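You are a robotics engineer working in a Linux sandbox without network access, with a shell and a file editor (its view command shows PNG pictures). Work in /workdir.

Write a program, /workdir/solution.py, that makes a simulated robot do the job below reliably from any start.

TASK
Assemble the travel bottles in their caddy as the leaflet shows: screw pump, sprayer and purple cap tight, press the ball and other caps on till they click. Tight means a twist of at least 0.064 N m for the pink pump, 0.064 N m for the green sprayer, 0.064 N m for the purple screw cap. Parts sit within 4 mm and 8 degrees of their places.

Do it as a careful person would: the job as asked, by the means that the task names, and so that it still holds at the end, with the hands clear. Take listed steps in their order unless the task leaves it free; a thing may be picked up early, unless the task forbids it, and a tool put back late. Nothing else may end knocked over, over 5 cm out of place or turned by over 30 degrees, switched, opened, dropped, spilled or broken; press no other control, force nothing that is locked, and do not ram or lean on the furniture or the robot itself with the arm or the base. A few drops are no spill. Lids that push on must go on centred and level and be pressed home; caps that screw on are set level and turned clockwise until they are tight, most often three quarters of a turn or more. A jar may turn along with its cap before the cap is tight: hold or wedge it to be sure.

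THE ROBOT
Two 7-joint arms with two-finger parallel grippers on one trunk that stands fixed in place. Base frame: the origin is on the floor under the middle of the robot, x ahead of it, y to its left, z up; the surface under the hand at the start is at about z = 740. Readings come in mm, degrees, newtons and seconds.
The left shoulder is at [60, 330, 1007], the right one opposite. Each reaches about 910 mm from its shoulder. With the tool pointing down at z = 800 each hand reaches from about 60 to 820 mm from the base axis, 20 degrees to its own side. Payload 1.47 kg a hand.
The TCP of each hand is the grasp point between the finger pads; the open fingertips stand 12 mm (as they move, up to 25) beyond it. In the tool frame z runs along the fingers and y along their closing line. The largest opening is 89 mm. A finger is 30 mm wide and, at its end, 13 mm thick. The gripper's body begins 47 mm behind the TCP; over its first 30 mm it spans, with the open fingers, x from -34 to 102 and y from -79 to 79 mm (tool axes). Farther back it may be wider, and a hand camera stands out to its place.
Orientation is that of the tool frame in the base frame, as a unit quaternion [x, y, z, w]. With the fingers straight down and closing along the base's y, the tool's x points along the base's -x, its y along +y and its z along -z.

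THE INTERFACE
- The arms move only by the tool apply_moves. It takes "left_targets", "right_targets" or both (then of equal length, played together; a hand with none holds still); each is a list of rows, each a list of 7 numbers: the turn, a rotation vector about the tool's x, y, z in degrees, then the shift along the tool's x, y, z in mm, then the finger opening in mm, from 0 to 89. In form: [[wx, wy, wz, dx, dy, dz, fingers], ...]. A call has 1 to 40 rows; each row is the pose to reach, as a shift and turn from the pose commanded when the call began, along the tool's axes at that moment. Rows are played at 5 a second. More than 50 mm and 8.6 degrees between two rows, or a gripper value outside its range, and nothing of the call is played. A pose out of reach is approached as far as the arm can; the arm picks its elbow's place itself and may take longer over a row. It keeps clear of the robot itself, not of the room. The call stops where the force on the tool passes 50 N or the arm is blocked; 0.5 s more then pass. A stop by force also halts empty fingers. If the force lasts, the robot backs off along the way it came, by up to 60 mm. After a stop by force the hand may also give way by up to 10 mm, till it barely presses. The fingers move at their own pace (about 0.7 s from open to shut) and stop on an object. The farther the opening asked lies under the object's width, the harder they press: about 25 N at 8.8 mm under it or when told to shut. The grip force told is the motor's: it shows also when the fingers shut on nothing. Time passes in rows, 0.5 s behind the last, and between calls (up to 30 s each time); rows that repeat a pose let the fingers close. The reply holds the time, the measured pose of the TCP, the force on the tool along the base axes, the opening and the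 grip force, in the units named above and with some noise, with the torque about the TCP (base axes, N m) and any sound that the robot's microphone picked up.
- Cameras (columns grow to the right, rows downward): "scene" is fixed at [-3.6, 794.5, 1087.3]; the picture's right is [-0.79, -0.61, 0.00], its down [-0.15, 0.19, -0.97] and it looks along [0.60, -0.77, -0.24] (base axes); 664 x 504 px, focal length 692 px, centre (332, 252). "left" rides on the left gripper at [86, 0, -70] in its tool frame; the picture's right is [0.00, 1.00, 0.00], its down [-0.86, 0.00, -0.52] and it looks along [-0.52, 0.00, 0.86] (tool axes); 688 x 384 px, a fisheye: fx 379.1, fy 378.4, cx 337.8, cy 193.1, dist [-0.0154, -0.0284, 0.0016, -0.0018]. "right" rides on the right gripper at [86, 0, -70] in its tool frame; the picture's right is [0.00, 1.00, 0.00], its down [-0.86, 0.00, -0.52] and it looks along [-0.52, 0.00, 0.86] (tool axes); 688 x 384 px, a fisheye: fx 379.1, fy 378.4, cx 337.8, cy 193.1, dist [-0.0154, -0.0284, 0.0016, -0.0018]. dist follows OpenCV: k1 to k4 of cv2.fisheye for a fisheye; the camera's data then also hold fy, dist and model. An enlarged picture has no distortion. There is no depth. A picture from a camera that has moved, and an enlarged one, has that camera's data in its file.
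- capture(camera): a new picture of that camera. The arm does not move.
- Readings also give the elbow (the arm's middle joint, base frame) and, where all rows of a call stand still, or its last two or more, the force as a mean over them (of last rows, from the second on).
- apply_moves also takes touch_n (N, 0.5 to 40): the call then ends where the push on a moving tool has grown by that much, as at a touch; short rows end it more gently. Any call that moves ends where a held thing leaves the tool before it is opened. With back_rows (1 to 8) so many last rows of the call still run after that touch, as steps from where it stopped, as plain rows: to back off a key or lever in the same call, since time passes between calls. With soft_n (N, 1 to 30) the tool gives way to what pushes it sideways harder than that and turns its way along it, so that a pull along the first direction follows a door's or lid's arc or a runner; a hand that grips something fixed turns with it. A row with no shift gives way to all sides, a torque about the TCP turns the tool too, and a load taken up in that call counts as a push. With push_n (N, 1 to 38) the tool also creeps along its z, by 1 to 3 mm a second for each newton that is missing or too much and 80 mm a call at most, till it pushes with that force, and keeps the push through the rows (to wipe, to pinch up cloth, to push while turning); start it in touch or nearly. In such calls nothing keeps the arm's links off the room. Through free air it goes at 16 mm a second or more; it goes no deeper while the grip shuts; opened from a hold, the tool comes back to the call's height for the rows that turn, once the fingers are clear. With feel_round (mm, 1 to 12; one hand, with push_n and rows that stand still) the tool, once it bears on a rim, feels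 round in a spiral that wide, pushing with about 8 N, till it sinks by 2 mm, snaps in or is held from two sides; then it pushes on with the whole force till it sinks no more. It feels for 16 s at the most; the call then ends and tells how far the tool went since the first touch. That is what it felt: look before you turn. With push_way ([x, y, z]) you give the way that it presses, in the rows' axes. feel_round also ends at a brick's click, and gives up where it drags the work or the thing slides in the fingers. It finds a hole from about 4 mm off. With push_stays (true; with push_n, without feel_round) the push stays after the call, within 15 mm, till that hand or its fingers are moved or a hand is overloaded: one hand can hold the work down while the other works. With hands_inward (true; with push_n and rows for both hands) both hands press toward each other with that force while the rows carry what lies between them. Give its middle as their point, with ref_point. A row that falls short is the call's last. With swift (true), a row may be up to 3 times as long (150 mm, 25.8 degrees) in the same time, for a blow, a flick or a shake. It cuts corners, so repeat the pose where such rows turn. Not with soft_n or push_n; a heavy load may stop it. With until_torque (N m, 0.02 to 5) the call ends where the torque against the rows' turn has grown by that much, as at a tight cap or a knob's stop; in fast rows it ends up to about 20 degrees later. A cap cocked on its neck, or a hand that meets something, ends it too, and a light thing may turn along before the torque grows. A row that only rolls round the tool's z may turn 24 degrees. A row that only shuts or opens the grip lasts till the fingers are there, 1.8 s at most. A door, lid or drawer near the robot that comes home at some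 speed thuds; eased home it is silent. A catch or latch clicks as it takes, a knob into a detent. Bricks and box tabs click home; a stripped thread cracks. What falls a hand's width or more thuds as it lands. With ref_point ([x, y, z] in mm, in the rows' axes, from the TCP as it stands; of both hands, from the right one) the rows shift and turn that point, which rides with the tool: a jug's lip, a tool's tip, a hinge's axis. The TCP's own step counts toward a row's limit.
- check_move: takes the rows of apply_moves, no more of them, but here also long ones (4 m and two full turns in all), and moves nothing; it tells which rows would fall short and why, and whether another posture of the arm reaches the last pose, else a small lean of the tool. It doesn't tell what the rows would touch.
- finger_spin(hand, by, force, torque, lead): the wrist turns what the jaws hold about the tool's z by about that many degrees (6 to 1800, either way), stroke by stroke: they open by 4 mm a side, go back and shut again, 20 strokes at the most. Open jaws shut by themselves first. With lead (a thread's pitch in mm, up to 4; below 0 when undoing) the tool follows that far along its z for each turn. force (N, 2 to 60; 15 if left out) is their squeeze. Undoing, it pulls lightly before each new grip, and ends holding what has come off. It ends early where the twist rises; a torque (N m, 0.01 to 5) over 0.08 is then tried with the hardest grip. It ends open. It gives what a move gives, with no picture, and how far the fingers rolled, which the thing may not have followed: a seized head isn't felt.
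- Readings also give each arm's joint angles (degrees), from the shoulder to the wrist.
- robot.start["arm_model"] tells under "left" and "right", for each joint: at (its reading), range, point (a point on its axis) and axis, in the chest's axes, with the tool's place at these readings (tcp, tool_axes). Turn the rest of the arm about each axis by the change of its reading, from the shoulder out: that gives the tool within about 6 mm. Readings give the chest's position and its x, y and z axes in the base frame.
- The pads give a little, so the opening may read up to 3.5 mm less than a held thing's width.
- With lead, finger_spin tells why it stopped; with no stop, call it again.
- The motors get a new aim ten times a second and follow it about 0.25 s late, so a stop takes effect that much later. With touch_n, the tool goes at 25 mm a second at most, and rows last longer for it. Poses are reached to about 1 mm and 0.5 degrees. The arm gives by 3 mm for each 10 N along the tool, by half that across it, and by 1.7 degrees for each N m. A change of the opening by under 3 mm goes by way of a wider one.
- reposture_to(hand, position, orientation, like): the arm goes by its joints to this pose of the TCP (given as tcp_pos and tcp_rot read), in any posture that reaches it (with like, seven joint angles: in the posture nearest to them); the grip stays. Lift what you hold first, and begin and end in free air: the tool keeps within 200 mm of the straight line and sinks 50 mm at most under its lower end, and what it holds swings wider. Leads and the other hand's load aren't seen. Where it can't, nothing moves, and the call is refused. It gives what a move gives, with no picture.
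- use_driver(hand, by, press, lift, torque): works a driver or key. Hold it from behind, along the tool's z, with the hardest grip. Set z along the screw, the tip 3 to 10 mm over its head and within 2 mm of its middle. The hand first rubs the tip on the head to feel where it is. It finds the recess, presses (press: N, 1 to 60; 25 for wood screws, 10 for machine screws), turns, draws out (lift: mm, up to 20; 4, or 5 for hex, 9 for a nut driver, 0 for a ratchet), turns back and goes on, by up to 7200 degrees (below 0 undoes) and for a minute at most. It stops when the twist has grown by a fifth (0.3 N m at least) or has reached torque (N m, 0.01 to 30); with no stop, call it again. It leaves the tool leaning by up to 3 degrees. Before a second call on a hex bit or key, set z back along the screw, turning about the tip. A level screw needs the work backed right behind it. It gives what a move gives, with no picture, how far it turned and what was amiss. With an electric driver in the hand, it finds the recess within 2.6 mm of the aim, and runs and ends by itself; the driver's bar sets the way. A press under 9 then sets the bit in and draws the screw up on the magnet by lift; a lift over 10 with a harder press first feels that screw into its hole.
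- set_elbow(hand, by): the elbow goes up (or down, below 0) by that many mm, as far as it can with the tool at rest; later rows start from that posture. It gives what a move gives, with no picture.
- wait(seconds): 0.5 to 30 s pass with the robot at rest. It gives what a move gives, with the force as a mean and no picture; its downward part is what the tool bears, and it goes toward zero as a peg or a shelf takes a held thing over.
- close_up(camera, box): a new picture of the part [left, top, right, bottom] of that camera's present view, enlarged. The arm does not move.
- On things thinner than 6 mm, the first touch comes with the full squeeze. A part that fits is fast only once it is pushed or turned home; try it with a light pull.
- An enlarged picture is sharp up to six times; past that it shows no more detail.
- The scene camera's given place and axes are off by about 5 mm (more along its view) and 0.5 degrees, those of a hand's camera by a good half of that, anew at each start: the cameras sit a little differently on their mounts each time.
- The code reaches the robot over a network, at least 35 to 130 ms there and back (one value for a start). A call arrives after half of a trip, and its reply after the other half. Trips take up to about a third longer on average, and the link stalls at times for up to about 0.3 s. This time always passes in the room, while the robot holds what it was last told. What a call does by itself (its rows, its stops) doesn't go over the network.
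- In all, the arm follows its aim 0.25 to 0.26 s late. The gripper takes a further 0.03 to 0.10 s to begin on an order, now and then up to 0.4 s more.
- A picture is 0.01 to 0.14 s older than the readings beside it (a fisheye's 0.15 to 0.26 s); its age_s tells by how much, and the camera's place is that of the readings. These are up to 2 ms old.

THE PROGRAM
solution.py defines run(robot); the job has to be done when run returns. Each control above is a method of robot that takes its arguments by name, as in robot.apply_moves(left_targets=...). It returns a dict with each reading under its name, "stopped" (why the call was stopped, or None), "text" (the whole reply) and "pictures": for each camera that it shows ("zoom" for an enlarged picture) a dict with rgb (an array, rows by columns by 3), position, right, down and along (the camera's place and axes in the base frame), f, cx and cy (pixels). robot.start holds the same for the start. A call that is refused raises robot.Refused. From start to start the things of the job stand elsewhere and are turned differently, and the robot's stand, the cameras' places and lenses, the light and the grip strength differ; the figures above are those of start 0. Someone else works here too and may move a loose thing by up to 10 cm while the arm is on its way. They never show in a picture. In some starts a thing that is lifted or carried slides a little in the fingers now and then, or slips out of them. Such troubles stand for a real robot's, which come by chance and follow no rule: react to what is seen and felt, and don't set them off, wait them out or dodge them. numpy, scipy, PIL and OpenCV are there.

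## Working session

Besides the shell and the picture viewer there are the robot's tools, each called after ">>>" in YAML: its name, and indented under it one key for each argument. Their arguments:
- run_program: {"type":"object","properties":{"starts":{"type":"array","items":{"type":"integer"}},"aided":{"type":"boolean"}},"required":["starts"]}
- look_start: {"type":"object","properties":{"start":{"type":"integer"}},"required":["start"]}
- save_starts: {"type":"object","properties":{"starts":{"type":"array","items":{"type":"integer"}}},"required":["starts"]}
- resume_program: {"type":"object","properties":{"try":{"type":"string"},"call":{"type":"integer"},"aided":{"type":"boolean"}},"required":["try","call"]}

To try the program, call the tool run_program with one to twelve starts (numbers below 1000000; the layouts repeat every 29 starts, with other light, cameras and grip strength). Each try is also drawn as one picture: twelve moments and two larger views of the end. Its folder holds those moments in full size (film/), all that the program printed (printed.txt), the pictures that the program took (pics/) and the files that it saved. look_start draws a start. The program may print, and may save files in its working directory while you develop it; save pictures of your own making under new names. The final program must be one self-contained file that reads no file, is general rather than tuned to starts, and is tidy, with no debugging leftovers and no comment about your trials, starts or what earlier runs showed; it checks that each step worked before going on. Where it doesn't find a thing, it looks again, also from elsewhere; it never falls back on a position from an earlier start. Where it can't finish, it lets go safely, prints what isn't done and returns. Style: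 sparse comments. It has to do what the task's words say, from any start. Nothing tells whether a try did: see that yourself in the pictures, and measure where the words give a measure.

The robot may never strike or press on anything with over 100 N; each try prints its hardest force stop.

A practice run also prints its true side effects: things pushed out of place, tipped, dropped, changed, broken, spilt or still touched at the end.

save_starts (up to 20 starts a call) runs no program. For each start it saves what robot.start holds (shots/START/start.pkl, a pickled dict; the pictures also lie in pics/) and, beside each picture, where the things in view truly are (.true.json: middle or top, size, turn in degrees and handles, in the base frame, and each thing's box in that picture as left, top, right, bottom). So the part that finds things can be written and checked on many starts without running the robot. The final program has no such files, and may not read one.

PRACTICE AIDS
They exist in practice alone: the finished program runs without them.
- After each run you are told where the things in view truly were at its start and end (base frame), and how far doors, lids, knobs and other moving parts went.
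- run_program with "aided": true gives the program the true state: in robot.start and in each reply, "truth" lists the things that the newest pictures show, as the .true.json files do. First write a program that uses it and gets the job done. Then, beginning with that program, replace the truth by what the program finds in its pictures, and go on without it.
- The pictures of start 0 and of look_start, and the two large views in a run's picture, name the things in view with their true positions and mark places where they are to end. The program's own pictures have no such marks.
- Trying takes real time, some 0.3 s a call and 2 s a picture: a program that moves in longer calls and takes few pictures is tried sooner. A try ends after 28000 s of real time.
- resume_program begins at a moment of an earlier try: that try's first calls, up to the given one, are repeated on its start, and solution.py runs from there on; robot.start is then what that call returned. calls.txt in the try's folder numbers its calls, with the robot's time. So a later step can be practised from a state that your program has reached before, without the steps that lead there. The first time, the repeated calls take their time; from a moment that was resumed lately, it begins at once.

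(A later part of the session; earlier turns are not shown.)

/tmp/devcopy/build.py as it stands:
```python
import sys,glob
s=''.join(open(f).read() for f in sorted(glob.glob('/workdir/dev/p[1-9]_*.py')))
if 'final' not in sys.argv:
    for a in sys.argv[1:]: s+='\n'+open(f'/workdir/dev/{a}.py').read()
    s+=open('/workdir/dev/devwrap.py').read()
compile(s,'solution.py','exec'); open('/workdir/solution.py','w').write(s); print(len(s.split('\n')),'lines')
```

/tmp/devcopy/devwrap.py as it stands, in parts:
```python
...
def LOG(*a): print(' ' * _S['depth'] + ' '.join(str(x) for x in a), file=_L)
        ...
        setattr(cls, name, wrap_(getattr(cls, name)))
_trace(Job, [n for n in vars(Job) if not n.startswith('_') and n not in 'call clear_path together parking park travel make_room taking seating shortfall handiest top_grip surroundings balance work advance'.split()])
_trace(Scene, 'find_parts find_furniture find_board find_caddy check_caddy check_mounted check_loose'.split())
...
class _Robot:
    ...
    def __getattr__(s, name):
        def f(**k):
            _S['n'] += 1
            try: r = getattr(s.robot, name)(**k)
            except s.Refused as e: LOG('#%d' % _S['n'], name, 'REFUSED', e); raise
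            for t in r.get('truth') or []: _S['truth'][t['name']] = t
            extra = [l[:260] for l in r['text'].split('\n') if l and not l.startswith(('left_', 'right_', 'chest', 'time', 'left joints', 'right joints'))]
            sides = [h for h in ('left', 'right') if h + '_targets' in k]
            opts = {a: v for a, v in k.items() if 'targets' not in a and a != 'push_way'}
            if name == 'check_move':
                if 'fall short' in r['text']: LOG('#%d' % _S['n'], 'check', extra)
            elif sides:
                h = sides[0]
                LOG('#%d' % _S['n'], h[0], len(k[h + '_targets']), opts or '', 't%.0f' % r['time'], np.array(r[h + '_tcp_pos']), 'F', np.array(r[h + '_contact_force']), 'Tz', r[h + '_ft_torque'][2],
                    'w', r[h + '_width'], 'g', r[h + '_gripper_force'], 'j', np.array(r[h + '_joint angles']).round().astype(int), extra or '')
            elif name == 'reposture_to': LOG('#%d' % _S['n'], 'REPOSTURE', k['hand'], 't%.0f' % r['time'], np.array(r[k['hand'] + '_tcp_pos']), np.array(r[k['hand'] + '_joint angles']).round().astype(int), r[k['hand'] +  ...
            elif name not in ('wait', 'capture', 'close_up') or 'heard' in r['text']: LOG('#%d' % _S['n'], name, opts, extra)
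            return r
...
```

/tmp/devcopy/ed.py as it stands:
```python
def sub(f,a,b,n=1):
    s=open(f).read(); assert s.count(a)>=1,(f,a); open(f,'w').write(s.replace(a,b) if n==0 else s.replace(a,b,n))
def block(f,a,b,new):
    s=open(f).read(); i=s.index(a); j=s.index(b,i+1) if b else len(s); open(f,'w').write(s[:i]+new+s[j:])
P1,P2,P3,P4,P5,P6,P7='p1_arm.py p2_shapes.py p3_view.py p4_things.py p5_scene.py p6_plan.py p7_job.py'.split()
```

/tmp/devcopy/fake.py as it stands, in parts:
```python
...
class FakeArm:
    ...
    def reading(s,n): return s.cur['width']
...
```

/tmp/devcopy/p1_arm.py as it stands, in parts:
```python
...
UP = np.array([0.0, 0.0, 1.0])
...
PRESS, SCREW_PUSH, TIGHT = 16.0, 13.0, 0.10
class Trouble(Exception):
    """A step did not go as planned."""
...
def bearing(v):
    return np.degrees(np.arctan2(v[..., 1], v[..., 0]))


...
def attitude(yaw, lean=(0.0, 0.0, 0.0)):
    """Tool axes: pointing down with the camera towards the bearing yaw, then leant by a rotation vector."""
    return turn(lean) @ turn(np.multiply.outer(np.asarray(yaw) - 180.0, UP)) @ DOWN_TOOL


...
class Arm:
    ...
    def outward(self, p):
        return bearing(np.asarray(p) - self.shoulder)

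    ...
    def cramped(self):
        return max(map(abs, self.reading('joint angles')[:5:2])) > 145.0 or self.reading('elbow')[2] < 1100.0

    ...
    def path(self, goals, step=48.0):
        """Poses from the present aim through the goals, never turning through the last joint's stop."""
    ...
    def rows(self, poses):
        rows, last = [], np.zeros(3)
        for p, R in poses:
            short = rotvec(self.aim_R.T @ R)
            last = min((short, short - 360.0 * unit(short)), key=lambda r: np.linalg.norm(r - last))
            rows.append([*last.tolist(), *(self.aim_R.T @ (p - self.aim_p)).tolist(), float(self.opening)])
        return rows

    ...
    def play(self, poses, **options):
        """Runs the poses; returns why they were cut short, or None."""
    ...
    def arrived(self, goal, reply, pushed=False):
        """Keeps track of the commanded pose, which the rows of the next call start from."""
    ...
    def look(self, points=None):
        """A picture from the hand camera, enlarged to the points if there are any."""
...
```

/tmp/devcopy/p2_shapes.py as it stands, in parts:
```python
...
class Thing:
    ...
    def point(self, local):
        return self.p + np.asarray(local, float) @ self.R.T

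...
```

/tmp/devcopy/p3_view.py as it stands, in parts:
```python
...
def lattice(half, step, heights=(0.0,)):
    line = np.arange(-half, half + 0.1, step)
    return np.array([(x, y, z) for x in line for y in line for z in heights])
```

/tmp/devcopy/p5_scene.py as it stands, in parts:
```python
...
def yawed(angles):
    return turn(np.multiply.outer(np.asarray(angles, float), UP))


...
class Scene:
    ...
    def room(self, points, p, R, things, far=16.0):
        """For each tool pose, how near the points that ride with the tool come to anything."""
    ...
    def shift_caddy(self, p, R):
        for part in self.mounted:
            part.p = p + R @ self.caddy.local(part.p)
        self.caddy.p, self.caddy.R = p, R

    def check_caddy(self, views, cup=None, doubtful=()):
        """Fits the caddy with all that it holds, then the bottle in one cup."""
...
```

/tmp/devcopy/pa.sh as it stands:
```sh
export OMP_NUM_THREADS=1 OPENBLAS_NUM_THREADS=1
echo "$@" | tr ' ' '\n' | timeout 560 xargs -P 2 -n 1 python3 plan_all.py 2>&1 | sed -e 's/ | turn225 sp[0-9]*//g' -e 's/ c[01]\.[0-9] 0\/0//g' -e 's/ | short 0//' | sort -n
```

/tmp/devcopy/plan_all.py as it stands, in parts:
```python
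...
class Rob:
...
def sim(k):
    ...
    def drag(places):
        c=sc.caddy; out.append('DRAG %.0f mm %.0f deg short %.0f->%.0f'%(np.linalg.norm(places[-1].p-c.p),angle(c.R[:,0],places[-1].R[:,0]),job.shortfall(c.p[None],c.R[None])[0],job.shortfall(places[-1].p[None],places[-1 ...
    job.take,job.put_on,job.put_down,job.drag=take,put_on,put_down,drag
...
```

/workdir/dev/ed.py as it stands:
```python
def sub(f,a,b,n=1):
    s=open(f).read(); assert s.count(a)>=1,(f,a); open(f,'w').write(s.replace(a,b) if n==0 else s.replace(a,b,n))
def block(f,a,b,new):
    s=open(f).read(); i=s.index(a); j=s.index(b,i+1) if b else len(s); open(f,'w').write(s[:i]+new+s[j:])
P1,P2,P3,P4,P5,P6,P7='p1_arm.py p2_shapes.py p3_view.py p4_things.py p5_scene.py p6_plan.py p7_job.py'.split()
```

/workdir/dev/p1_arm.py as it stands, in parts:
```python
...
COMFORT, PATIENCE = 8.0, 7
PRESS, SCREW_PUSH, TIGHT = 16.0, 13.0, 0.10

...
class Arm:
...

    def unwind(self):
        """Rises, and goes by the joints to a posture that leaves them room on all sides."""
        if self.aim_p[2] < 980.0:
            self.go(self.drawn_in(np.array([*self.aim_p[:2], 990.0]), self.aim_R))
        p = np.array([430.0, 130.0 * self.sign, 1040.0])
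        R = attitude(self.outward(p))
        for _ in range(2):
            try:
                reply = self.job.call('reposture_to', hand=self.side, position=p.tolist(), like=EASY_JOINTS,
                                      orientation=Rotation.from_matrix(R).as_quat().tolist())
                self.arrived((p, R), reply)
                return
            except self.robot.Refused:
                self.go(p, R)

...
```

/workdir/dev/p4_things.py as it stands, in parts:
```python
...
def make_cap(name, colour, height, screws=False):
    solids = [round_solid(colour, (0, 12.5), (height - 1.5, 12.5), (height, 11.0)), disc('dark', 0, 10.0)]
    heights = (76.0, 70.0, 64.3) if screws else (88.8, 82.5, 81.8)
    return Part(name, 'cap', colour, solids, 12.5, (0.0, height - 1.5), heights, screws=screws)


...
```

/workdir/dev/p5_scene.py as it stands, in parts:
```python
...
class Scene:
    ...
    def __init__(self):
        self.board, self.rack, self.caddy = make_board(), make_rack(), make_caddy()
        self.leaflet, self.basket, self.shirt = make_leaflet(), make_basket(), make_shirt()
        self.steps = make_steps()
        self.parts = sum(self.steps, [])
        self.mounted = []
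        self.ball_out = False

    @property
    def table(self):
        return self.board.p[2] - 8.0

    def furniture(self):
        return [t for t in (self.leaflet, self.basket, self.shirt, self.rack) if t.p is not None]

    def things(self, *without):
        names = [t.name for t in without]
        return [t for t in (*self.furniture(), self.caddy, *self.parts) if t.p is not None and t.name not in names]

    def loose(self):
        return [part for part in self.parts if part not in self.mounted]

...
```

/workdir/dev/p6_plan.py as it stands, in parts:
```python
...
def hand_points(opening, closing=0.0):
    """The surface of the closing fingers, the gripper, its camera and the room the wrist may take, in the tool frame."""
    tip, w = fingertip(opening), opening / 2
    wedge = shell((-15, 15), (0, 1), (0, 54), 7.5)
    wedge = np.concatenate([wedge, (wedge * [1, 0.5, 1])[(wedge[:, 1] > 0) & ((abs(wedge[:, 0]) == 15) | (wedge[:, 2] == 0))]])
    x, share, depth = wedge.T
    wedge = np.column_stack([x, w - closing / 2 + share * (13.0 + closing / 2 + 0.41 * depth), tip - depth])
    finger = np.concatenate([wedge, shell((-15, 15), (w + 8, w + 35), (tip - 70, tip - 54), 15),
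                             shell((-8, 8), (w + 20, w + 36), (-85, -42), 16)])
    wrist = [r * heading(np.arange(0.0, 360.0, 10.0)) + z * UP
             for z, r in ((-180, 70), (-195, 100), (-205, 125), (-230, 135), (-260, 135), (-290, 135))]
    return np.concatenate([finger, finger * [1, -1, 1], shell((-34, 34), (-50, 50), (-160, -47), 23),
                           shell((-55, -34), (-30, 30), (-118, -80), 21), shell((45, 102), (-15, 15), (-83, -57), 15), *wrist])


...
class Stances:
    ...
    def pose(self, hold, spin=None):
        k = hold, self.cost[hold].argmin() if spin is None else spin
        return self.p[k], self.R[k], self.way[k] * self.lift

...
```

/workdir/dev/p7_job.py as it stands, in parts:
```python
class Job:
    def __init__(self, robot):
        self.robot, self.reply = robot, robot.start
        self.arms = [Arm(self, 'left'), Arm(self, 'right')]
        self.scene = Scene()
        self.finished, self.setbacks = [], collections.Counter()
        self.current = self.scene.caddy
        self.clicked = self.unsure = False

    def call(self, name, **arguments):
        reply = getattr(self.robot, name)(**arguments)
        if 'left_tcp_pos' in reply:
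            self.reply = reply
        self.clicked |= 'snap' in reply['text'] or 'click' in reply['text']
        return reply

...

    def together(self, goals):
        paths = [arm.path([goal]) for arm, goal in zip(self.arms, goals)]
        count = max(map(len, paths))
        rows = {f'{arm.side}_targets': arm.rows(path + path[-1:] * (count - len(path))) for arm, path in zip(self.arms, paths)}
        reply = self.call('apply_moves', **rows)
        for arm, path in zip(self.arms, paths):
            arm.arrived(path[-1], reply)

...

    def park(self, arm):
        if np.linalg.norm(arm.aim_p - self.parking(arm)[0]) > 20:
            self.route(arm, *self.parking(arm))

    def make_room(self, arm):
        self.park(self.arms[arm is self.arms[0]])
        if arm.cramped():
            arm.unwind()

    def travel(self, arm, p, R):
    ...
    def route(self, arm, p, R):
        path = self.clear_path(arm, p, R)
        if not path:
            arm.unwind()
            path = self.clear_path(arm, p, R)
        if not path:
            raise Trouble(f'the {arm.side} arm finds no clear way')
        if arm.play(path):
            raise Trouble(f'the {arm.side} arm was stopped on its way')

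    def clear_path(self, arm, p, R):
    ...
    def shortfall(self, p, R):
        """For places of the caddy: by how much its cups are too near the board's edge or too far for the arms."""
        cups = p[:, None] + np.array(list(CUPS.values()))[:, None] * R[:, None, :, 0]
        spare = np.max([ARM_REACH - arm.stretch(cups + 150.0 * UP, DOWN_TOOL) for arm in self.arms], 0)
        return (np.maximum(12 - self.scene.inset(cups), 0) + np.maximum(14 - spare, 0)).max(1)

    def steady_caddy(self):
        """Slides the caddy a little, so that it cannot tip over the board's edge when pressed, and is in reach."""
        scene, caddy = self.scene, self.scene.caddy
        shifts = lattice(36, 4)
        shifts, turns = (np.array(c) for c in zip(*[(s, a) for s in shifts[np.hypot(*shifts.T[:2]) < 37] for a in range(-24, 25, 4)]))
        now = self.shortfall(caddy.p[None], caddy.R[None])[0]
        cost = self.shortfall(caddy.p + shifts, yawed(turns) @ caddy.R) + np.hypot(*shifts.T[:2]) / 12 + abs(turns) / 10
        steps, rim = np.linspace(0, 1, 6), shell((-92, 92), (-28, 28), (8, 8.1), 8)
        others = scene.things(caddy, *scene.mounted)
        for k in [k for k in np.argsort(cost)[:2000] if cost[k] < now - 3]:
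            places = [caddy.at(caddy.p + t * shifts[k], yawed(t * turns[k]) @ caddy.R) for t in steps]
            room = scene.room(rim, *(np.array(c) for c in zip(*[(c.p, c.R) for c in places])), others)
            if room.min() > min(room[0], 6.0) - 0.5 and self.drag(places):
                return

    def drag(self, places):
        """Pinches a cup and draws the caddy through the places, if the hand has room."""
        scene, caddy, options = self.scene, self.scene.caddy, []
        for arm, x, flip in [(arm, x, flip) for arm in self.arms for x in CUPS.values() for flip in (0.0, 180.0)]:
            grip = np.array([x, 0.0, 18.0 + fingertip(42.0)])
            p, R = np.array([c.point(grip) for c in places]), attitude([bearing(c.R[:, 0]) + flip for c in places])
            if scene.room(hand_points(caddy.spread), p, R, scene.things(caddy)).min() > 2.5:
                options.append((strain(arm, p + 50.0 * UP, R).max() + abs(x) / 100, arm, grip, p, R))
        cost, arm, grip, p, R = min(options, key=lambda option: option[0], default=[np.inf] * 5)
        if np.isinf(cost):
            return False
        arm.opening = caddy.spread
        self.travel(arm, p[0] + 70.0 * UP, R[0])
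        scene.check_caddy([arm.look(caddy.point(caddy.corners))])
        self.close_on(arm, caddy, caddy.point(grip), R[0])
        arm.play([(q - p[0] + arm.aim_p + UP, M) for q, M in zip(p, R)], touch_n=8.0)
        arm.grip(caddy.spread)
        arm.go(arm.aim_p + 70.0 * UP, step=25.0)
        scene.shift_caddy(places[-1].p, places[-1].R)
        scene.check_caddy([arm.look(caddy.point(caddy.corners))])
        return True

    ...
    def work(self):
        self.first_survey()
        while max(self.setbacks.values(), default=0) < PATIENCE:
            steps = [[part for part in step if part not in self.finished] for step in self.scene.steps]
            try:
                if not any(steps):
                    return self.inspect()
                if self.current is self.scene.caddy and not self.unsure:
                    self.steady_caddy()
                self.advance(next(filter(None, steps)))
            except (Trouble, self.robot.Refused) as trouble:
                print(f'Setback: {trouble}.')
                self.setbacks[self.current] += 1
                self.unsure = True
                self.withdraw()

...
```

View /workdir/dev/v.png

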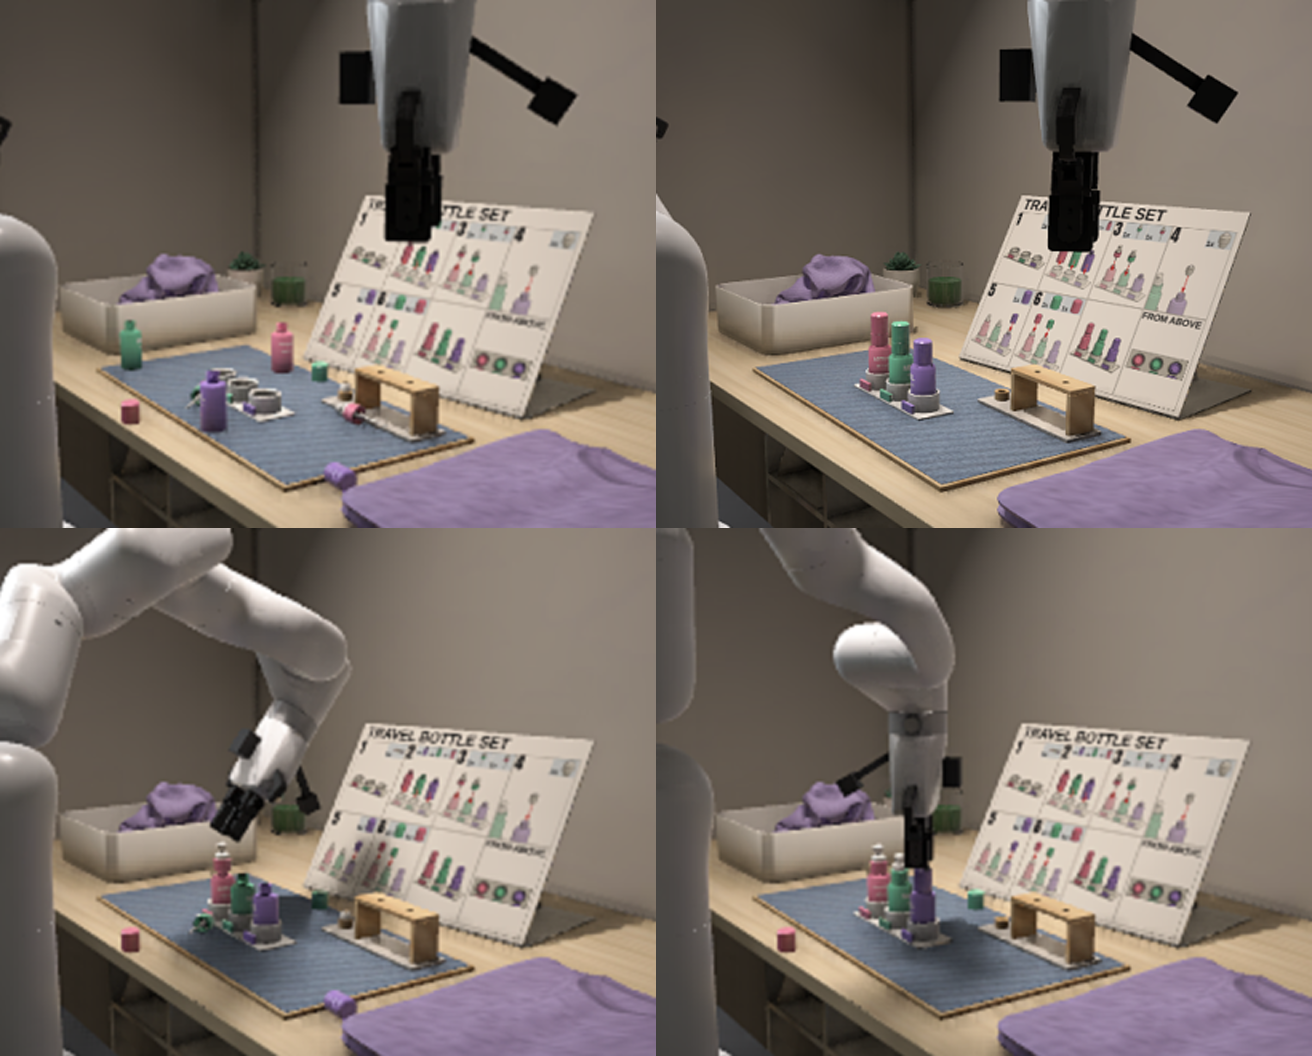

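```bash
cd /workdir/dev; cat > e.py <<'E'
from ed import *
sub(P6,"(-118, -80), 21)","(-118, -70), 16)")
sub(P4,"(76.0, 70.0, 64.3) if screws","(86.0, 70.0, 64.3) if screws")
sub(P1,'''    def unwind(self):''','''    def tuck(self, lowest=0.0):
        """Raises an elbow that is low or swings towards the wall; returns how many rows are safe from there."""
        _, y, z = self.reading('elbow')
        if z < lowest or y > self.job.scene.wall - 200.0 and z < 1280.0:
            self.job.call('set_elbow', hand=self.side, by=300.0)
        return int(np.clip((self.job.scene.wall - 130.0 - self.reading('elbow')[1]) / 15.0, 4, 39))

    def unwind(self):''')
sub(P5,'''    def furniture(self):''','''    @property
    def wall(self):
        """The y of the wall and window beyond the table's left end."""
        return 550.0 if self.board.p is None else self.board.p[1] + 650.0

    def furniture(self):''')
block(P7,'    def together(','    def park(','''    def follow(self, paths):
        """Runs a path for each of the arms at once, in stages; returns whether they got to the end."""
        done, count = 0, max(map(len, paths.values()))
        while done < count:
            end = min(done + min(arm.tuck() for arm in paths), count)
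            stage = {arm: (path + path[-1:] * count)[max(done - 1, 0):end] for arm, path in paths.items()}
            reply = self.call('apply_moves', **{f'{arm.side}_targets': arm.rows(poses) for arm, poses in stage.items()})
            if any([arm.arrived(poses[-1], reply) for arm, poses in stage.items()]):
                return False
            done = end
        return True

    def together(self, goals):
        self.follow({arm: arm.path([goal]) for arm, goal in zip(self.arms, goals)})

    def parking(self, arm):
        y = min(600.0 * arm.sign, self.scene.wall - 140.0)
        p = np.array([570.0 - 0.45 * abs(y), y, 1060.0])
        return p, attitude(arm.outward(p))

''')
sub(P7,'''        if arm.cramped():
            arm.unwind()
''','''        arm.tuck(1190.0)
        if arm.cramped():
            arm.unwind()
''')
sub(P7,'''        if arm.play(path):
            raise Trouble(f'the {arm.side} arm was stopped on its way')
''','''        if not self.follow({arm: path}):
            raise Trouble(f'the {arm.side} arm was stopped on its way')
        arm.tuck()
''')
block(P7,"        shifts = lattice(36, 4)\n","        now = self.shortfall(","""        shifts = lattice(36, 4)
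        shifts = shifts[np.linalg.norm(caddy.p + shifts - scene.caddy_home + CREEP, axis=1) < 41]
        shifts, turns = (np.array(c) for c in zip(*itertools.product(shifts, range(-24, 25, 4))))
""")
sub(P7,"""        scene.shift_caddy(places[-1].p, places[-1].R)
        scene.check_caddy([arm.look(caddy.point(caddy.corners))])
        return True""","""        scene.check_caddy([arm.look(caddy.point(caddy.corners))])
        return True""")
sub(P7,"""        arm.play([(q - p[0] + arm.aim_p + UP, M) for q, M in zip(p, R)], touch_n=8.0)
""","""        yaw = bearing(arm.pose()[1][:, 0])
        arm.play([(q - p[0] + arm.aim_p + UP, M) for q, M in zip(p, R)], touch_n=12.0)
        turned = yawed(bearing(arm.pose()[1][:, 0]) - yaw) @ caddy.R
        scene.shift_caddy(np.array([*(arm.pose()[0] - turned @ grip)[:2], caddy.p[2]]), turned)
""")
sub(P1,"PRESS, SCREW_PUSH","CREEP = np.array([12.0, 0.0, 0.0])  # how far screwing tends to shift the caddy\nPRESS, SCREW_PUSH")
E
python3 e.py; grep -n "caddy_home\|steady_caddy" p*.py
```

```text
p7_job.py:410:    def steady_caddy(self):
p7_job.py:414:        shifts = shifts[np.linalg.norm(caddy.p + shifts - scene.caddy_home + CREEP, axis=1) < 41]
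p7_job.py:580:                    self.steady_caddy()
plan_all.py:49:    job.steady_caddy(); out.append('short %.0f'%job.shortfall(sc.caddy.p[None],sc.caddy.R[None])[0])
```

```bash
cd /workdir/dev; cat > e.py <<'E'
from ed import *
sub(P7,"np.linalg.norm(caddy.p + shifts - scene.caddy_home + CREEP, axis=1) < 41]","np.linalg.norm(self.dragged + shifts + CREEP, axis=1) < 41]")
sub(P7,"        self.current = self.scene.caddy\n","        self.current, self.dragged = self.scene.caddy, np.zeros(3)\n")
sub(P7,"""        scene.shift_caddy(np.array([*(arm.pose()[0] - turned @ grip)[:2], caddy.p[2]]), turned)
""","""        shift = (arm.pose()[0] - turned @ grip - caddy.p) * [1, 1, 0]
        self.dragged += shift
        scene.shift_caddy(caddy.p + shift, turned)
""")
sub(P7,"""            if room.min() > min(room[0], 6.0) - 0.5 and self.drag(places):
                return
""","""            if room.min() > min(room[0], 6.0) - 0.5 and self.drag(places):
                return True
        return False
""")
sub(P7,"""                if self.current is self.scene.caddy and not self.unsure:
                    self.steady_caddy()
""","""                if self.current is self.scene.caddy and not self.unsure and self.steady_caddy():
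                    self.steady_caddy()
""")
sub('plan_all.py',"sc.shift_caddy(places[-1].p","job.dragged+=places[-1].p-c.p; sc.shift_caddy(places[-1].p")
sub('devwrap.py',"'call clear_path together","'call follow clear_path together")
sub('devwrap.py',"            elif name not in ('wait'","            elif name == 'set_elbow': LOG('#%d' % _S['n'], 'ELBOW', k['hand'], r[k['hand'] + '_elbow'], np.array(r[k['hand'] + '_joint angles']).round().astype(int), [e for e in extra if 'out of reach' not in e])\n            elif name not in ('wait'")
E
python3 e.py; python3 build.py; bash pa.sh 25 10 | cut -c1-100
```

```text
1899 lines
10 cpu34 DRAG 28 mm 0 deg short 25->0 | pkB:r c0.8 20/20 | grB:l | puB:l | pk pump:l c2.4 9/20 | DOW
25 cpu43 DRAG 46 mm 0 deg short 43->0 | pkB:l | grB:l | puB:l | pk pump:l c6.4 38/55 | gr sprayer:r 
```

>>> run_program:
  starts: [199,195,198,176,180,183,184,192]
  aided: true

```text
start 199: the program ran to its end; ended at 1258 s after 909 calls; force stops 0; side effects: none; picture: runs/025_start199/film.png
truly, at the start (base frame, mm): white bottle caddy middle [656.0, 20.0, 762.0], turned 175.0 degrees; pink travel bottle middle [473.0, 237.0, 786.0], turned -129.0 degrees; green travel bottle middle [582.0, 174.0, 786.0], turned -142.0 degrees; purple travel bottle middle [639.0, 242.0, 786.0], turned -53.0 degrees; pink pump middle [591.0, 95.0, 762.0], turned -174.0 degrees; pink bottle cap middle [496.0, -305.0, 762.0], turned -107.0 degrees; green sprayer middle [637.0, -227.0, 767.0], turned 95.0 degrees; green bottle cap middle [424.0, -261.0, 753.0], turned -97.0 degrees; white roller ball middle [680.0, -122.0, 769.0], turned -90.0 degrees; purple screw cap middle [761.0, -61.0, 752.0], turned 85.0 degrees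; wooden pump rack middle [680.0, -198.0, 780.0], turned -90.0 degrees; blue felt board middle [595.0, -37.0, 744.0], turned -90.0 degrees
truly, at the end (base frame, mm): white bottle caddy middle [628.0, 45.0, 762.0], turned 175.0 degrees; pink travel bottle middle [687.0, 40.0, 790.0], turned -144.0 degrees; green travel bottle middle [628.0, 46.0, 790.0], turned -156.0 degrees; purple travel bottle middle [569.0, 50.0, 790.0], turned -74.0 degrees; pink pump middle [687.0, 40.0, 810.0], turned 46.0 degrees; pink bottle cap middle [496.0, -306.0, 762.0], turned -107.0 degrees; green sprayer middle [628.0, 46.0, 809.0], turned 147.0 degrees; green bottle cap middle [424.0, -261.0, 753.0], turned -97.0 degrees; white roller ball middle [569.0, 50.0, 832.0], turned -117.0 degrees; purple screw cap middle [515.0, -75.0, 763.0], turned 131.0 degrees; folded lilac t-shirt middle [619.0, -534.0, 769.0], turned -89.0 degrees; white washing basket middle [675.0, 440.0, 785.0], turned -180.0 degrees; lilac t-shirt middle [697.0, 448.0, 788.0]
TROUBLE 187 the pink pump is not where it was
Setback: the pink pump is not where it was.
TROUBLE 594 the purple screw cap met something on its way down
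Setback: the purple screw cap met something on its way down.
TROUBLE 613 the purple screw cap met something on its way down
Setback: the purple screw cap met something on its way down.
TROUBLE 692 the purple screw cap met something on its way down
Setback: the purple screw cap met something on its way down.
TROUBLE 710 the purple screw cap met something on its way down
Setback: the purple screw cap met something on its way down.
TROUBLE 789 the purple screw cap met something on its way down
Setback: the purple screw cap met something on its way down.
TROUBLE 807 the purple screw cap met something on its way down
Setback: the purple screw cap met something on its way down.
TROUBLE 894 the purple screw cap met something on its way down
Setback: the purple screw cap met something on its way down.
Not done: purple screw cap, green cap, pink cap.
finished 6 calls 909 sim 1258.3 cpu 269

start 195: the program ran to its end; ended at 917 s after 708 calls; force stops 0; side effects: none; picture: runs/025_start195/film.png
truly, at the start (base frame, mm): white bottle caddy middle [397.0, -3.0, 762.0], turned 176.0 degrees; pink travel bottle middle [381.0, -97.0, 786.0], turned -37.0 degrees; green travel bottle middle [457.0, 123.0, 786.0], turned -14.0 degrees; purple travel bottle middle [612.0, 50.0, 786.0], turned 99.0 degrees; pink pump middle [460.0, -366.0, 761.0], turned -152.0 degrees; pink bottle cap middle [374.0, -237.0, 762.0], turned -36.0 degrees; green sprayer middle [633.0, -174.0, 758.0], turned 57.0 degrees; green bottle cap middle [318.0, -289.0, 753.0], turned 133.0 degrees; white roller ball middle [570.0, -175.0, 769.0], turned -90.0 degrees; purple screw cap middle [597.0, -98.0, 763.0], turned 82.0 degrees; blue felt board middle [485.0, -90.0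, 744.0], turned -90.0 degrees; wooden pump rack middle [570.0, -250.0, 780.0], turned -90.0 degrees; folded lilac t-shirt middle [519.0, -584.0, 769.0], turned -89.0 degrees; folded lilac t-shirt middle [536.0, -579.0, 749.0], turned -91.0 degrees; travel bottle leaflet middle [827.0, -75.0, 873.0], turned -93.0 degrees; lilac t-shirt middle [597.0, 398.0, 788.0]
truly, at the end (base frame, mm): white bottle caddy middle [423.0, -1.0, 762.0], turned 175.0 degrees; pink travel bottle middle [483.0, -6.0, 790.0], turned -33.0 degrees; green travel bottle middle [423.0, -1.0, 790.0], turned -38.0 degrees; purple travel bottle middle [363.0, 5.0, 790.0], turned 71.0 degrees; pink pump middle [483.0, -6.0, 810.0], turned -63.0 degrees; pink bottle cap middle [483.0, -6.0, 847.0], turned -2.0 degrees; green sprayer middle [423.0, -1.0, 809.0], turned -158.0 degrees; green bottle cap middle [423.0, -1.0, 846.0], turned 156.0 degrees; white roller ball middle [363.0, 5.0, 832.0], turned -110.0 degrees; purple screw cap middle [363.0, 5.0, 832.0], turned 86.0 degrees; lilac t-shirt middle [597.0, 398.0, 788.0]; white washing basket middle [575.0, 390.0, 785.0], turned -180.0 degrees; folded lilac t-shirt middle [519.0, -584.0, 769.0], turned -89.0 degrees; folded lilac t-shirt middle [536.0, -579.0, 749.0], turned -91.0 degrees
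All parts are in place and fast.
finished 9 calls 708 sim 916.5 cpu 121

start 198: the program ran to its end; ended at 1003 s after 752 calls; force stops 0; side effects: none; picture: runs/025_start198/film.png
truly, at the start (base frame, mm): white bottle caddy middle [515.0, -9.0, 762.0], turned 98.0 degrees; pink travel bottle middle [700.0, -20.0, 786.0], turned 0.0 degrees; green travel bottle middle [659.0, 105.0, 786.0], turned 112.0 degrees; purple travel bottle middle [627.0, 20.0, 786.0], turned 107.0 degrees; pink pump middle [756.0, -140.0, 752.0], turned 86.0 degrees; pink bottle cap middle [549.0, -300.0, 762.0], turned -113.0 degrees; green sprayer middle [458.0, -237.0, 766.0], turned -115.0 degrees; green bottle cap middle [598.0, -365.0, 761.0], turned 37.0 degrees; white roller ball middle [670.0, -175.0, 769.0], turned -90.0 degrees; purple screw cap middle [430.0, -79.0, 755.0], turned -20.0 degrees; blue felt board middle [585.0, -90.0, 744.0], turned -90.0 degrees; white washing basket middle [675.0, 390.0, 785.0], turned -180.0 degrees; lilac t-shirt middle [697.0, 398.0, 788.0]; wooden pump rack middle [670.0, -250.0, 780.0], turned -90.0 degrees
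truly, at the end (base frame, mm): white bottle caddy middle [521.0, -8.0, 762.0], turned 96.0 degrees; pink travel bottle middle [528.0, -68.0, 790.0], turned -18.0 degrees; green travel bottle middle [521.0, -9.0, 790.0], turned 86.0 degrees; purple travel bottle middle [514.0, 52.0, 790.0], turned 105.0 degrees; pink pump middle [528.0, -68.0, 810.0], turned 115.0 degrees; pink bottle cap middle [528.0, -68.0, 847.0], turned -106.0 degrees; green sprayer middle [521.0, -9.0, 809.0], turned 89.0 degrees; green bottle cap middle [521.0, -9.0, 846.0], turned 75.0 degrees; purple screw cap middle [514.0, 52.0, 832.0], turned -46.0 degrees; lilac t-shirt middle [697.0, 398.0, 788.0]; white washing basket middle [675.0, 390.0, 785.0], turned -180.0 degrees; folded lilac t-shirt middle [619.0, -584.0, 769.0], turned -89.0 degrees; folded lilac t-shirt middle [636.0, -579.0, 749.0], turned -91.0 degrees
TROUBLE 658 the pink cap is not where it was
Setback: the pink cap is not where it was.
All parts are in place and fast.
finished 9 calls 752 sim 1002.7 cpu 122

start 176: the program ran to its end; ended at 1030 s after 775 calls; force stops 0; side effects: none; picture: runs/025_start176/film.png
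truly, at the start (base frame, mm): white bottle caddy middle [472.0, 387.0, 762.0], turned 17.0 degrees; pink travel bottle middle [266.0, 236.0, 786.0], turned 15.0 degrees; green travel bottle middle [456.0, 184.0, 786.0], turned 100.0 degrees; purple travel bottle middle [324.0, 53.0, 786.0], turned -103.0 degrees; pink pump middle [298.0, -74.0, 761.0], turned 102.0 degrees; pink bottle cap middle [448.0, 101.0, 762.0], turned 14.0 degrees; green sprayer middle [287.0, -46.0, 766.0], turned -140.0 degrees; green bottle cap middle [214.0, 24.0, 753.0], turned -110.0 degrees; white roller ball middle [475.0, 42.0, 769.0], turned -91.0 degrees; purple screw cap middle [384.0, 133.0, 763.0], turned 88.0 degrees; lilac t-shirt middle [497.0, 598.0, 788.0]; white washing basket middle [475.0, 590.0, 785.0], turned -180.0 degrees; wooden pump rack middle [473.0, -34.0, 780.0], turned -91.0 degrees; blue felt board middle [391.0, 128.0, 744.0], turned -91.0 degrees; travel bottle leaflet middle [716.0, 130.0, 873.0], turned -91.0 degrees
truly, at the end (base frame, mm): white bottle caddy middle [476.0, 377.0, 762.0], turned 15.0 degrees; pink travel bottle middle [419.0, 362.0, 790.0], turned 31.0 degrees; green travel bottle middle [476.0, 377.0, 790.0], turned 121.0 degrees; purple travel bottle middle [533.0, 392.0, 790.0], turned -55.0 degrees; pink pump middle [419.0, 362.0, 810.0], turned 128.0 degrees; pink bottle cap middle [419.0, 362.0, 847.0], turned 31.0 degrees; green sprayer middle [476.0, 377.0, 809.0], turned 38.0 degrees; green bottle cap middle [476.0, 377.0, 846.0], turned -25.0 degrees; white roller ball middle [533.0, 392.0, 832.0], turned -39.0 degrees; purple screw cap middle [533.0, 392.0, 832.0], turned 137.0 degrees; lilac t-shirt middle [497.0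, 598.0, 788.0]; white washing basket middle [475.0, 590.0, 785.0], turned -180.0 degrees; folded lilac t-shirt middle [419.0, -384.0, 769.0], turned -89.0 degrees; folded lilac t-shirt middle [436.0, -379.0, 749.0], turned -91.0 degrees
All parts are in place and fast.
finished 9 calls 775 sim 1029.8 cpu 108

start 180: the program ran to its end; ended at 1054 s after 790 calls; force stops 0; side effects: none; picture: runs/025_start180/film.png
truly, at the start (base frame, mm): white bottle caddy middle [482.0, 1.0, 762.0], turned -115.0 degrees; pink travel bottle middle [780.0, 13.0, 757.0], turned -91.0 degrees; green travel bottle middle [566.0, 222.0, 786.0], turned 167.0 degrees; purple travel bottle middle [632.0, 338.0, 780.0], turned 157.0 degrees; pink pump middle [646.0, -236.0, 769.0], turned 6.0 degrees; pink bottle cap middle [506.0, -244.0, 762.0], turned 96.0 degrees; green sprayer middle [493.0, -122.0, 766.0], turned -172.0 degrees; green bottle cap middle [699.0, 64.0, 761.0], turned 59.0 degrees; white roller ball middle [681.0, -58.0, 769.0], turned -90.0 degrees; purple screw cap middle [604.0, -46.0, 763.0], turned -86.0 degrees; wooden pump rack middle [681.0, -134.0, 780.0], turned -90.0 degrees; blue felt board middle [597.0, 27.0, 744.0], turned -90.0 degrees; folded lilac t-shirt middle [619.0, -484.0, 769.0], turned -89.0 degrees; folded lilac t-shirt middle [636.0, -479.0, 749.0], turned -91.0 degrees
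truly, at the end (base frame, mm): white bottle caddy middle [506.0, 19.0, 762.0], turned -116.0 degrees; pink travel bottle middle [533.0, 73.0, 790.0], turned 55.0 degrees; green travel bottle middle [507.0, 19.0, 790.0], turned 131.0 degrees; purple travel bottle middle [479.0, -36.0, 790.0], turned 130.0 degrees; pink pump middle [533.0, 73.0, 810.0], turned -64.0 degrees; pink bottle cap middle [533.0, 73.0, 847.0], turned 139.0 degrees; green sprayer middle [507.0, 19.0, 809.0], turned -177.0 degrees; green bottle cap middle [507.0, 19.0, 846.0], turned 30.0 degrees; white roller ball middle [479.0, -36.0, 832.0], turned -120.0 degrees; purple screw cap middle [479.0, -36.0, 832.0], turned -89.0 degrees; folded lilac t-shirt middle [619.0, -484.0, 769.0], turned -89.0 degrees
TROUBLE 161 the left arm was stopped on its way
Setback: the left arm was stopped on its way.
All parts are in place and fast.
finished 9 calls 790 sim 1054.0 cpu 168

start 183: the program ran to its end; ended at 1025 s after 758 calls; force stops 0; side effects: none; picture: runs/025_start183/film.png
truly, at the start (base frame, mm): white bottle caddy middle [392.0, -62.0, 762.0], turned -17.0 degrees; pink travel bottle middle [530.0, 250.0, 786.0], turned 75.0 degrees; green travel bottle middle [538.0, 164.0, 786.0], turned -105.0 degrees; purple travel bottle middle [317.0, 58.0, 778.0], turned -119.0 degrees; pink pump middle [682.0, 91.0, 771.0], turned 168.0 degrees; pink bottle cap middle [607.0, 34.0, 762.0], turned -83.0 degrees; green sprayer middle [442.0, -197.0, 761.0], turned -110.0 degrees; green bottle cap middle [525.0, 100.0, 761.0], turned -59.0 degrees; white roller ball middle [570.0, -75.0, 769.0], turned -90.0 degrees; purple screw cap middle [496.0, -157.0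, 763.0], turned -124.0 degrees; wooden pump rack middle [570.0, -150.0, 780.0], turned -90.0 degrees; blue felt board middle [485.0, 10.0, 744.0], turned -90.0 degrees; folded lilac t-shirt middle [519.0, -484.0, 769.0], turned -89.0 degrees; travel bottle leaflet middle [786.0, 84.0, 873.0], turned -85.0 degrees; folded lilac t-shirt middle [536.0, -479.0, 749.0], turned -91.0 degrees
truly, at the end (base frame, mm): white bottle caddy middle [425.0, -52.0, 762.0], turned -17.0 degrees; pink travel bottle middle [367.0, -34.0, 790.0], turned 28.0 degrees; green travel bottle middle [425.0, -51.0, 790.0], turned -137.0 degrees; purple travel bottle middle [482.0, -69.0, 790.0], turned -122.0 degrees; pink pump middle [367.0, -34.0, 810.0], turned 68.0 degrees; pink bottle cap middle [367.0, -34.0, 847.0], turned -105.0 degrees; green sprayer middle [425.0, -51.0, 809.0], turned -29.0 degrees; green bottle cap middle [425.0, -51.0, 846.0], turned -80.0 degrees; white roller ball middle [482.0, -69.0, 832.0], turned -85.0 degrees; purple screw cap middle [482.0, -69.0, 832.0], turned -120.0 degrees; lilac t-shirt middle [597.0, 498.0, 788.0]; white washing basket middle [575.0, 490.0, 785.0], turned -180.0 degrees; folded lilac t-shirt middle [519.0, -484.0, 769.0], turned -89.0 degrees; folded lilac t-shirt middle [536.0, -479.0, 749.0], turned -91.0 degrees
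All parts are in place and fast.
finished 9 calls 758 sim 1024.5 cpu 139

start 184: the program ran to its end; ended at 1148 s after 831 calls; force stops 0; side effects: none; picture: runs/025_start184/film.png
truly, at the start (base frame, mm): white bottle caddy middle [433.0, 300.0, 762.0], turned -64.0 degrees; pink travel bottle middle [247.0, 213.0, 786.0], turned -128.0 degrees; green travel bottle middle [247.0, 6.0, 786.0], turned -143.0 degrees; purple travel bottle middle [555.0, 19.0, 778.0], turned -76.0 degrees; pink pump middle [530.0, 226.0, 757.0], turned -43.0 degrees; pink bottle cap middle [382.0, -155.0, 762.0], turned -70.0 degrees; green sprayer middle [530.0, -104.0, 761.0], turned 82.0 degrees; green bottle cap middle [218.0, -130.0, 753.0], turned -94.0 degrees; white roller ball middle [470.0, -25.0, 769.0], turned -90.0 degrees; purple screw cap middle [260.0, -205.0, 763.0], turned -171.0 degrees; wooden pump rack middle [470.0, -100.0, 780.0], turned -90.0 degrees; blue felt board middle [385.0, 60.0, 744.0], turned -90.0 degrees; travel bottle leaflet middle [697.0, 89.0, 873.0], turned -87.0 degrees; lilac t-shirt middle [497.0, 548.0, 788.0]; white washing basket middle [475.0, 540.0, 785.0], turned -180.0 degrees; folded lilac t-shirt middle [419.0, -434.0, 769.0], turned -89.0 degrees
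truly, at the end (base frame, mm): white bottle caddy middle [439.0, 274.0, 762.0], turned -64.0 degrees; pink travel bottle middle [414.0, 328.0, 790.0], turned -147.0 degrees; green travel bottle middle [440.0, 275.0, 790.0], turned -107.0 degrees; purple travel bottle middle [464.0, 220.0, 790.0], turned -52.0 degrees; pink pump middle [414.0, 328.0, 810.0], turned 64.0 degrees; pink bottle cap middle [414.0, 328.0, 847.0], turned -29.0 degrees; green sprayer middle [440.0, 275.0, 809.0], turned 105.0 degrees; green bottle cap middle [440.0, 275.0, 846.0], turned 145.0 degrees; white roller ball middle [464.0, 220.0, 832.0], turned -57.0 degrees; purple screw cap middle [464.0, 220.0, 832.0], turned -139.0 degrees; lilac t-shirt middle [497.0, 548.0, 788.0]; white washing basket middle [475.0, 540.0, 785.0], turned -180.0 degrees; folded lilac t-shirt middle [419.0, -434.0, 769.0], turned -89.0 degrees; folded lilac t-shirt middle [436.0, -429.0, 749.0], turned -91.0 degrees
TROUBLE 353 the green sprayer is caught
Setback: the green sprayer is caught.
All parts are in place and fast.
finished 9 calls 831 sim 1147.6 cpu 176

start 192: the program ran to its end; ended at 998 s after 755 calls; force stops 0; side effects: none; picture: runs/025_start192/film.png
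truly, at the start (base frame, mm): white bottle caddy middle [357.0, 14.0, 762.0], turned -14.0 degrees; pink travel bottle middle [620.0, 166.0, 757.0], turned -91.0 degrees; green travel bottle middle [489.0, 228.0, 786.0], turned 72.0 degrees; purple travel bottle middle [438.0, 165.0, 786.0], turned -132.0 degrees; pink pump middle [574.0, -10.0, 754.0], turned 81.0 degrees; pink bottle cap middle [610.0, 45.0, 754.0], turned -69.0 degrees; green sprayer middle [637.0, -198.0, 758.0], turned 17.0 degrees; green bottle cap middle [514.0, 65.0, 761.0], turned -144.0 degrees; white roller ball middle [520.0, -25.0, 769.0], turned -90.0 degrees; purple screw cap middle [411.0, -132.0, 763.0], turned -25.0 degrees; wooden pump rack middle [520.0, -100.0, 780.0], turned -90.0 degrees; blue felt board middle [435.0, 60.0, 744.0], turned -90.0 degrees; travel bottle leaflet middle [751.0, -18.0, 873.0], turned -92.0 degrees; folded lilac t-shirt middle [469.0, -434.0, 769.0], turned -89.0 degrees; folded lilac t-shirt middle [486.0, -429.0, 749.0], turned -91.0 degrees
truly, at the end (base frame, mm): white bottle caddy middle [372.0, 9.0, 762.0], turned -13.0 degrees; pink travel bottle middle [314.0, 23.0, 790.0], turned 143.0 degrees; green travel bottle middle [372.0, 9.0, 790.0], turned 34.0 degrees; purple travel bottle middle [430.0, -5.0, 790.0], turned -154.0 degrees; pink pump middle [314.0, 23.0, 810.0], turned -173.0 degrees; pink bottle cap middle [314.0, 23.0, 847.0], turned -77.0 degrees; green sprayer middle [372.0, 9.0, 809.0], turned 134.0 degrees; green bottle cap middle [372.0, 9.0, 846.0], turned -139.0 degrees; white roller ball middle [430.0, -5.0, 832.0], turned -84.0 degrees; purple screw cap middle [430.0, -5.0, 832.0], turned -16.0 degrees; lilac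 t-shirt middle [547.0, 548.0, 788.0]; white washing basket middle [525.0, 540.0, 785.0], turned -180.0 degrees; folded lilac t-shirt middle [469.0, -434.0, 769.0], turned -89.0 degrees; folded lilac t-shirt middle [486.0, -429.0, 749.0], turned -91.0 degrees
All parts are in place and fast.
finished 9 calls 755 sim 997.6 cpu 154
```

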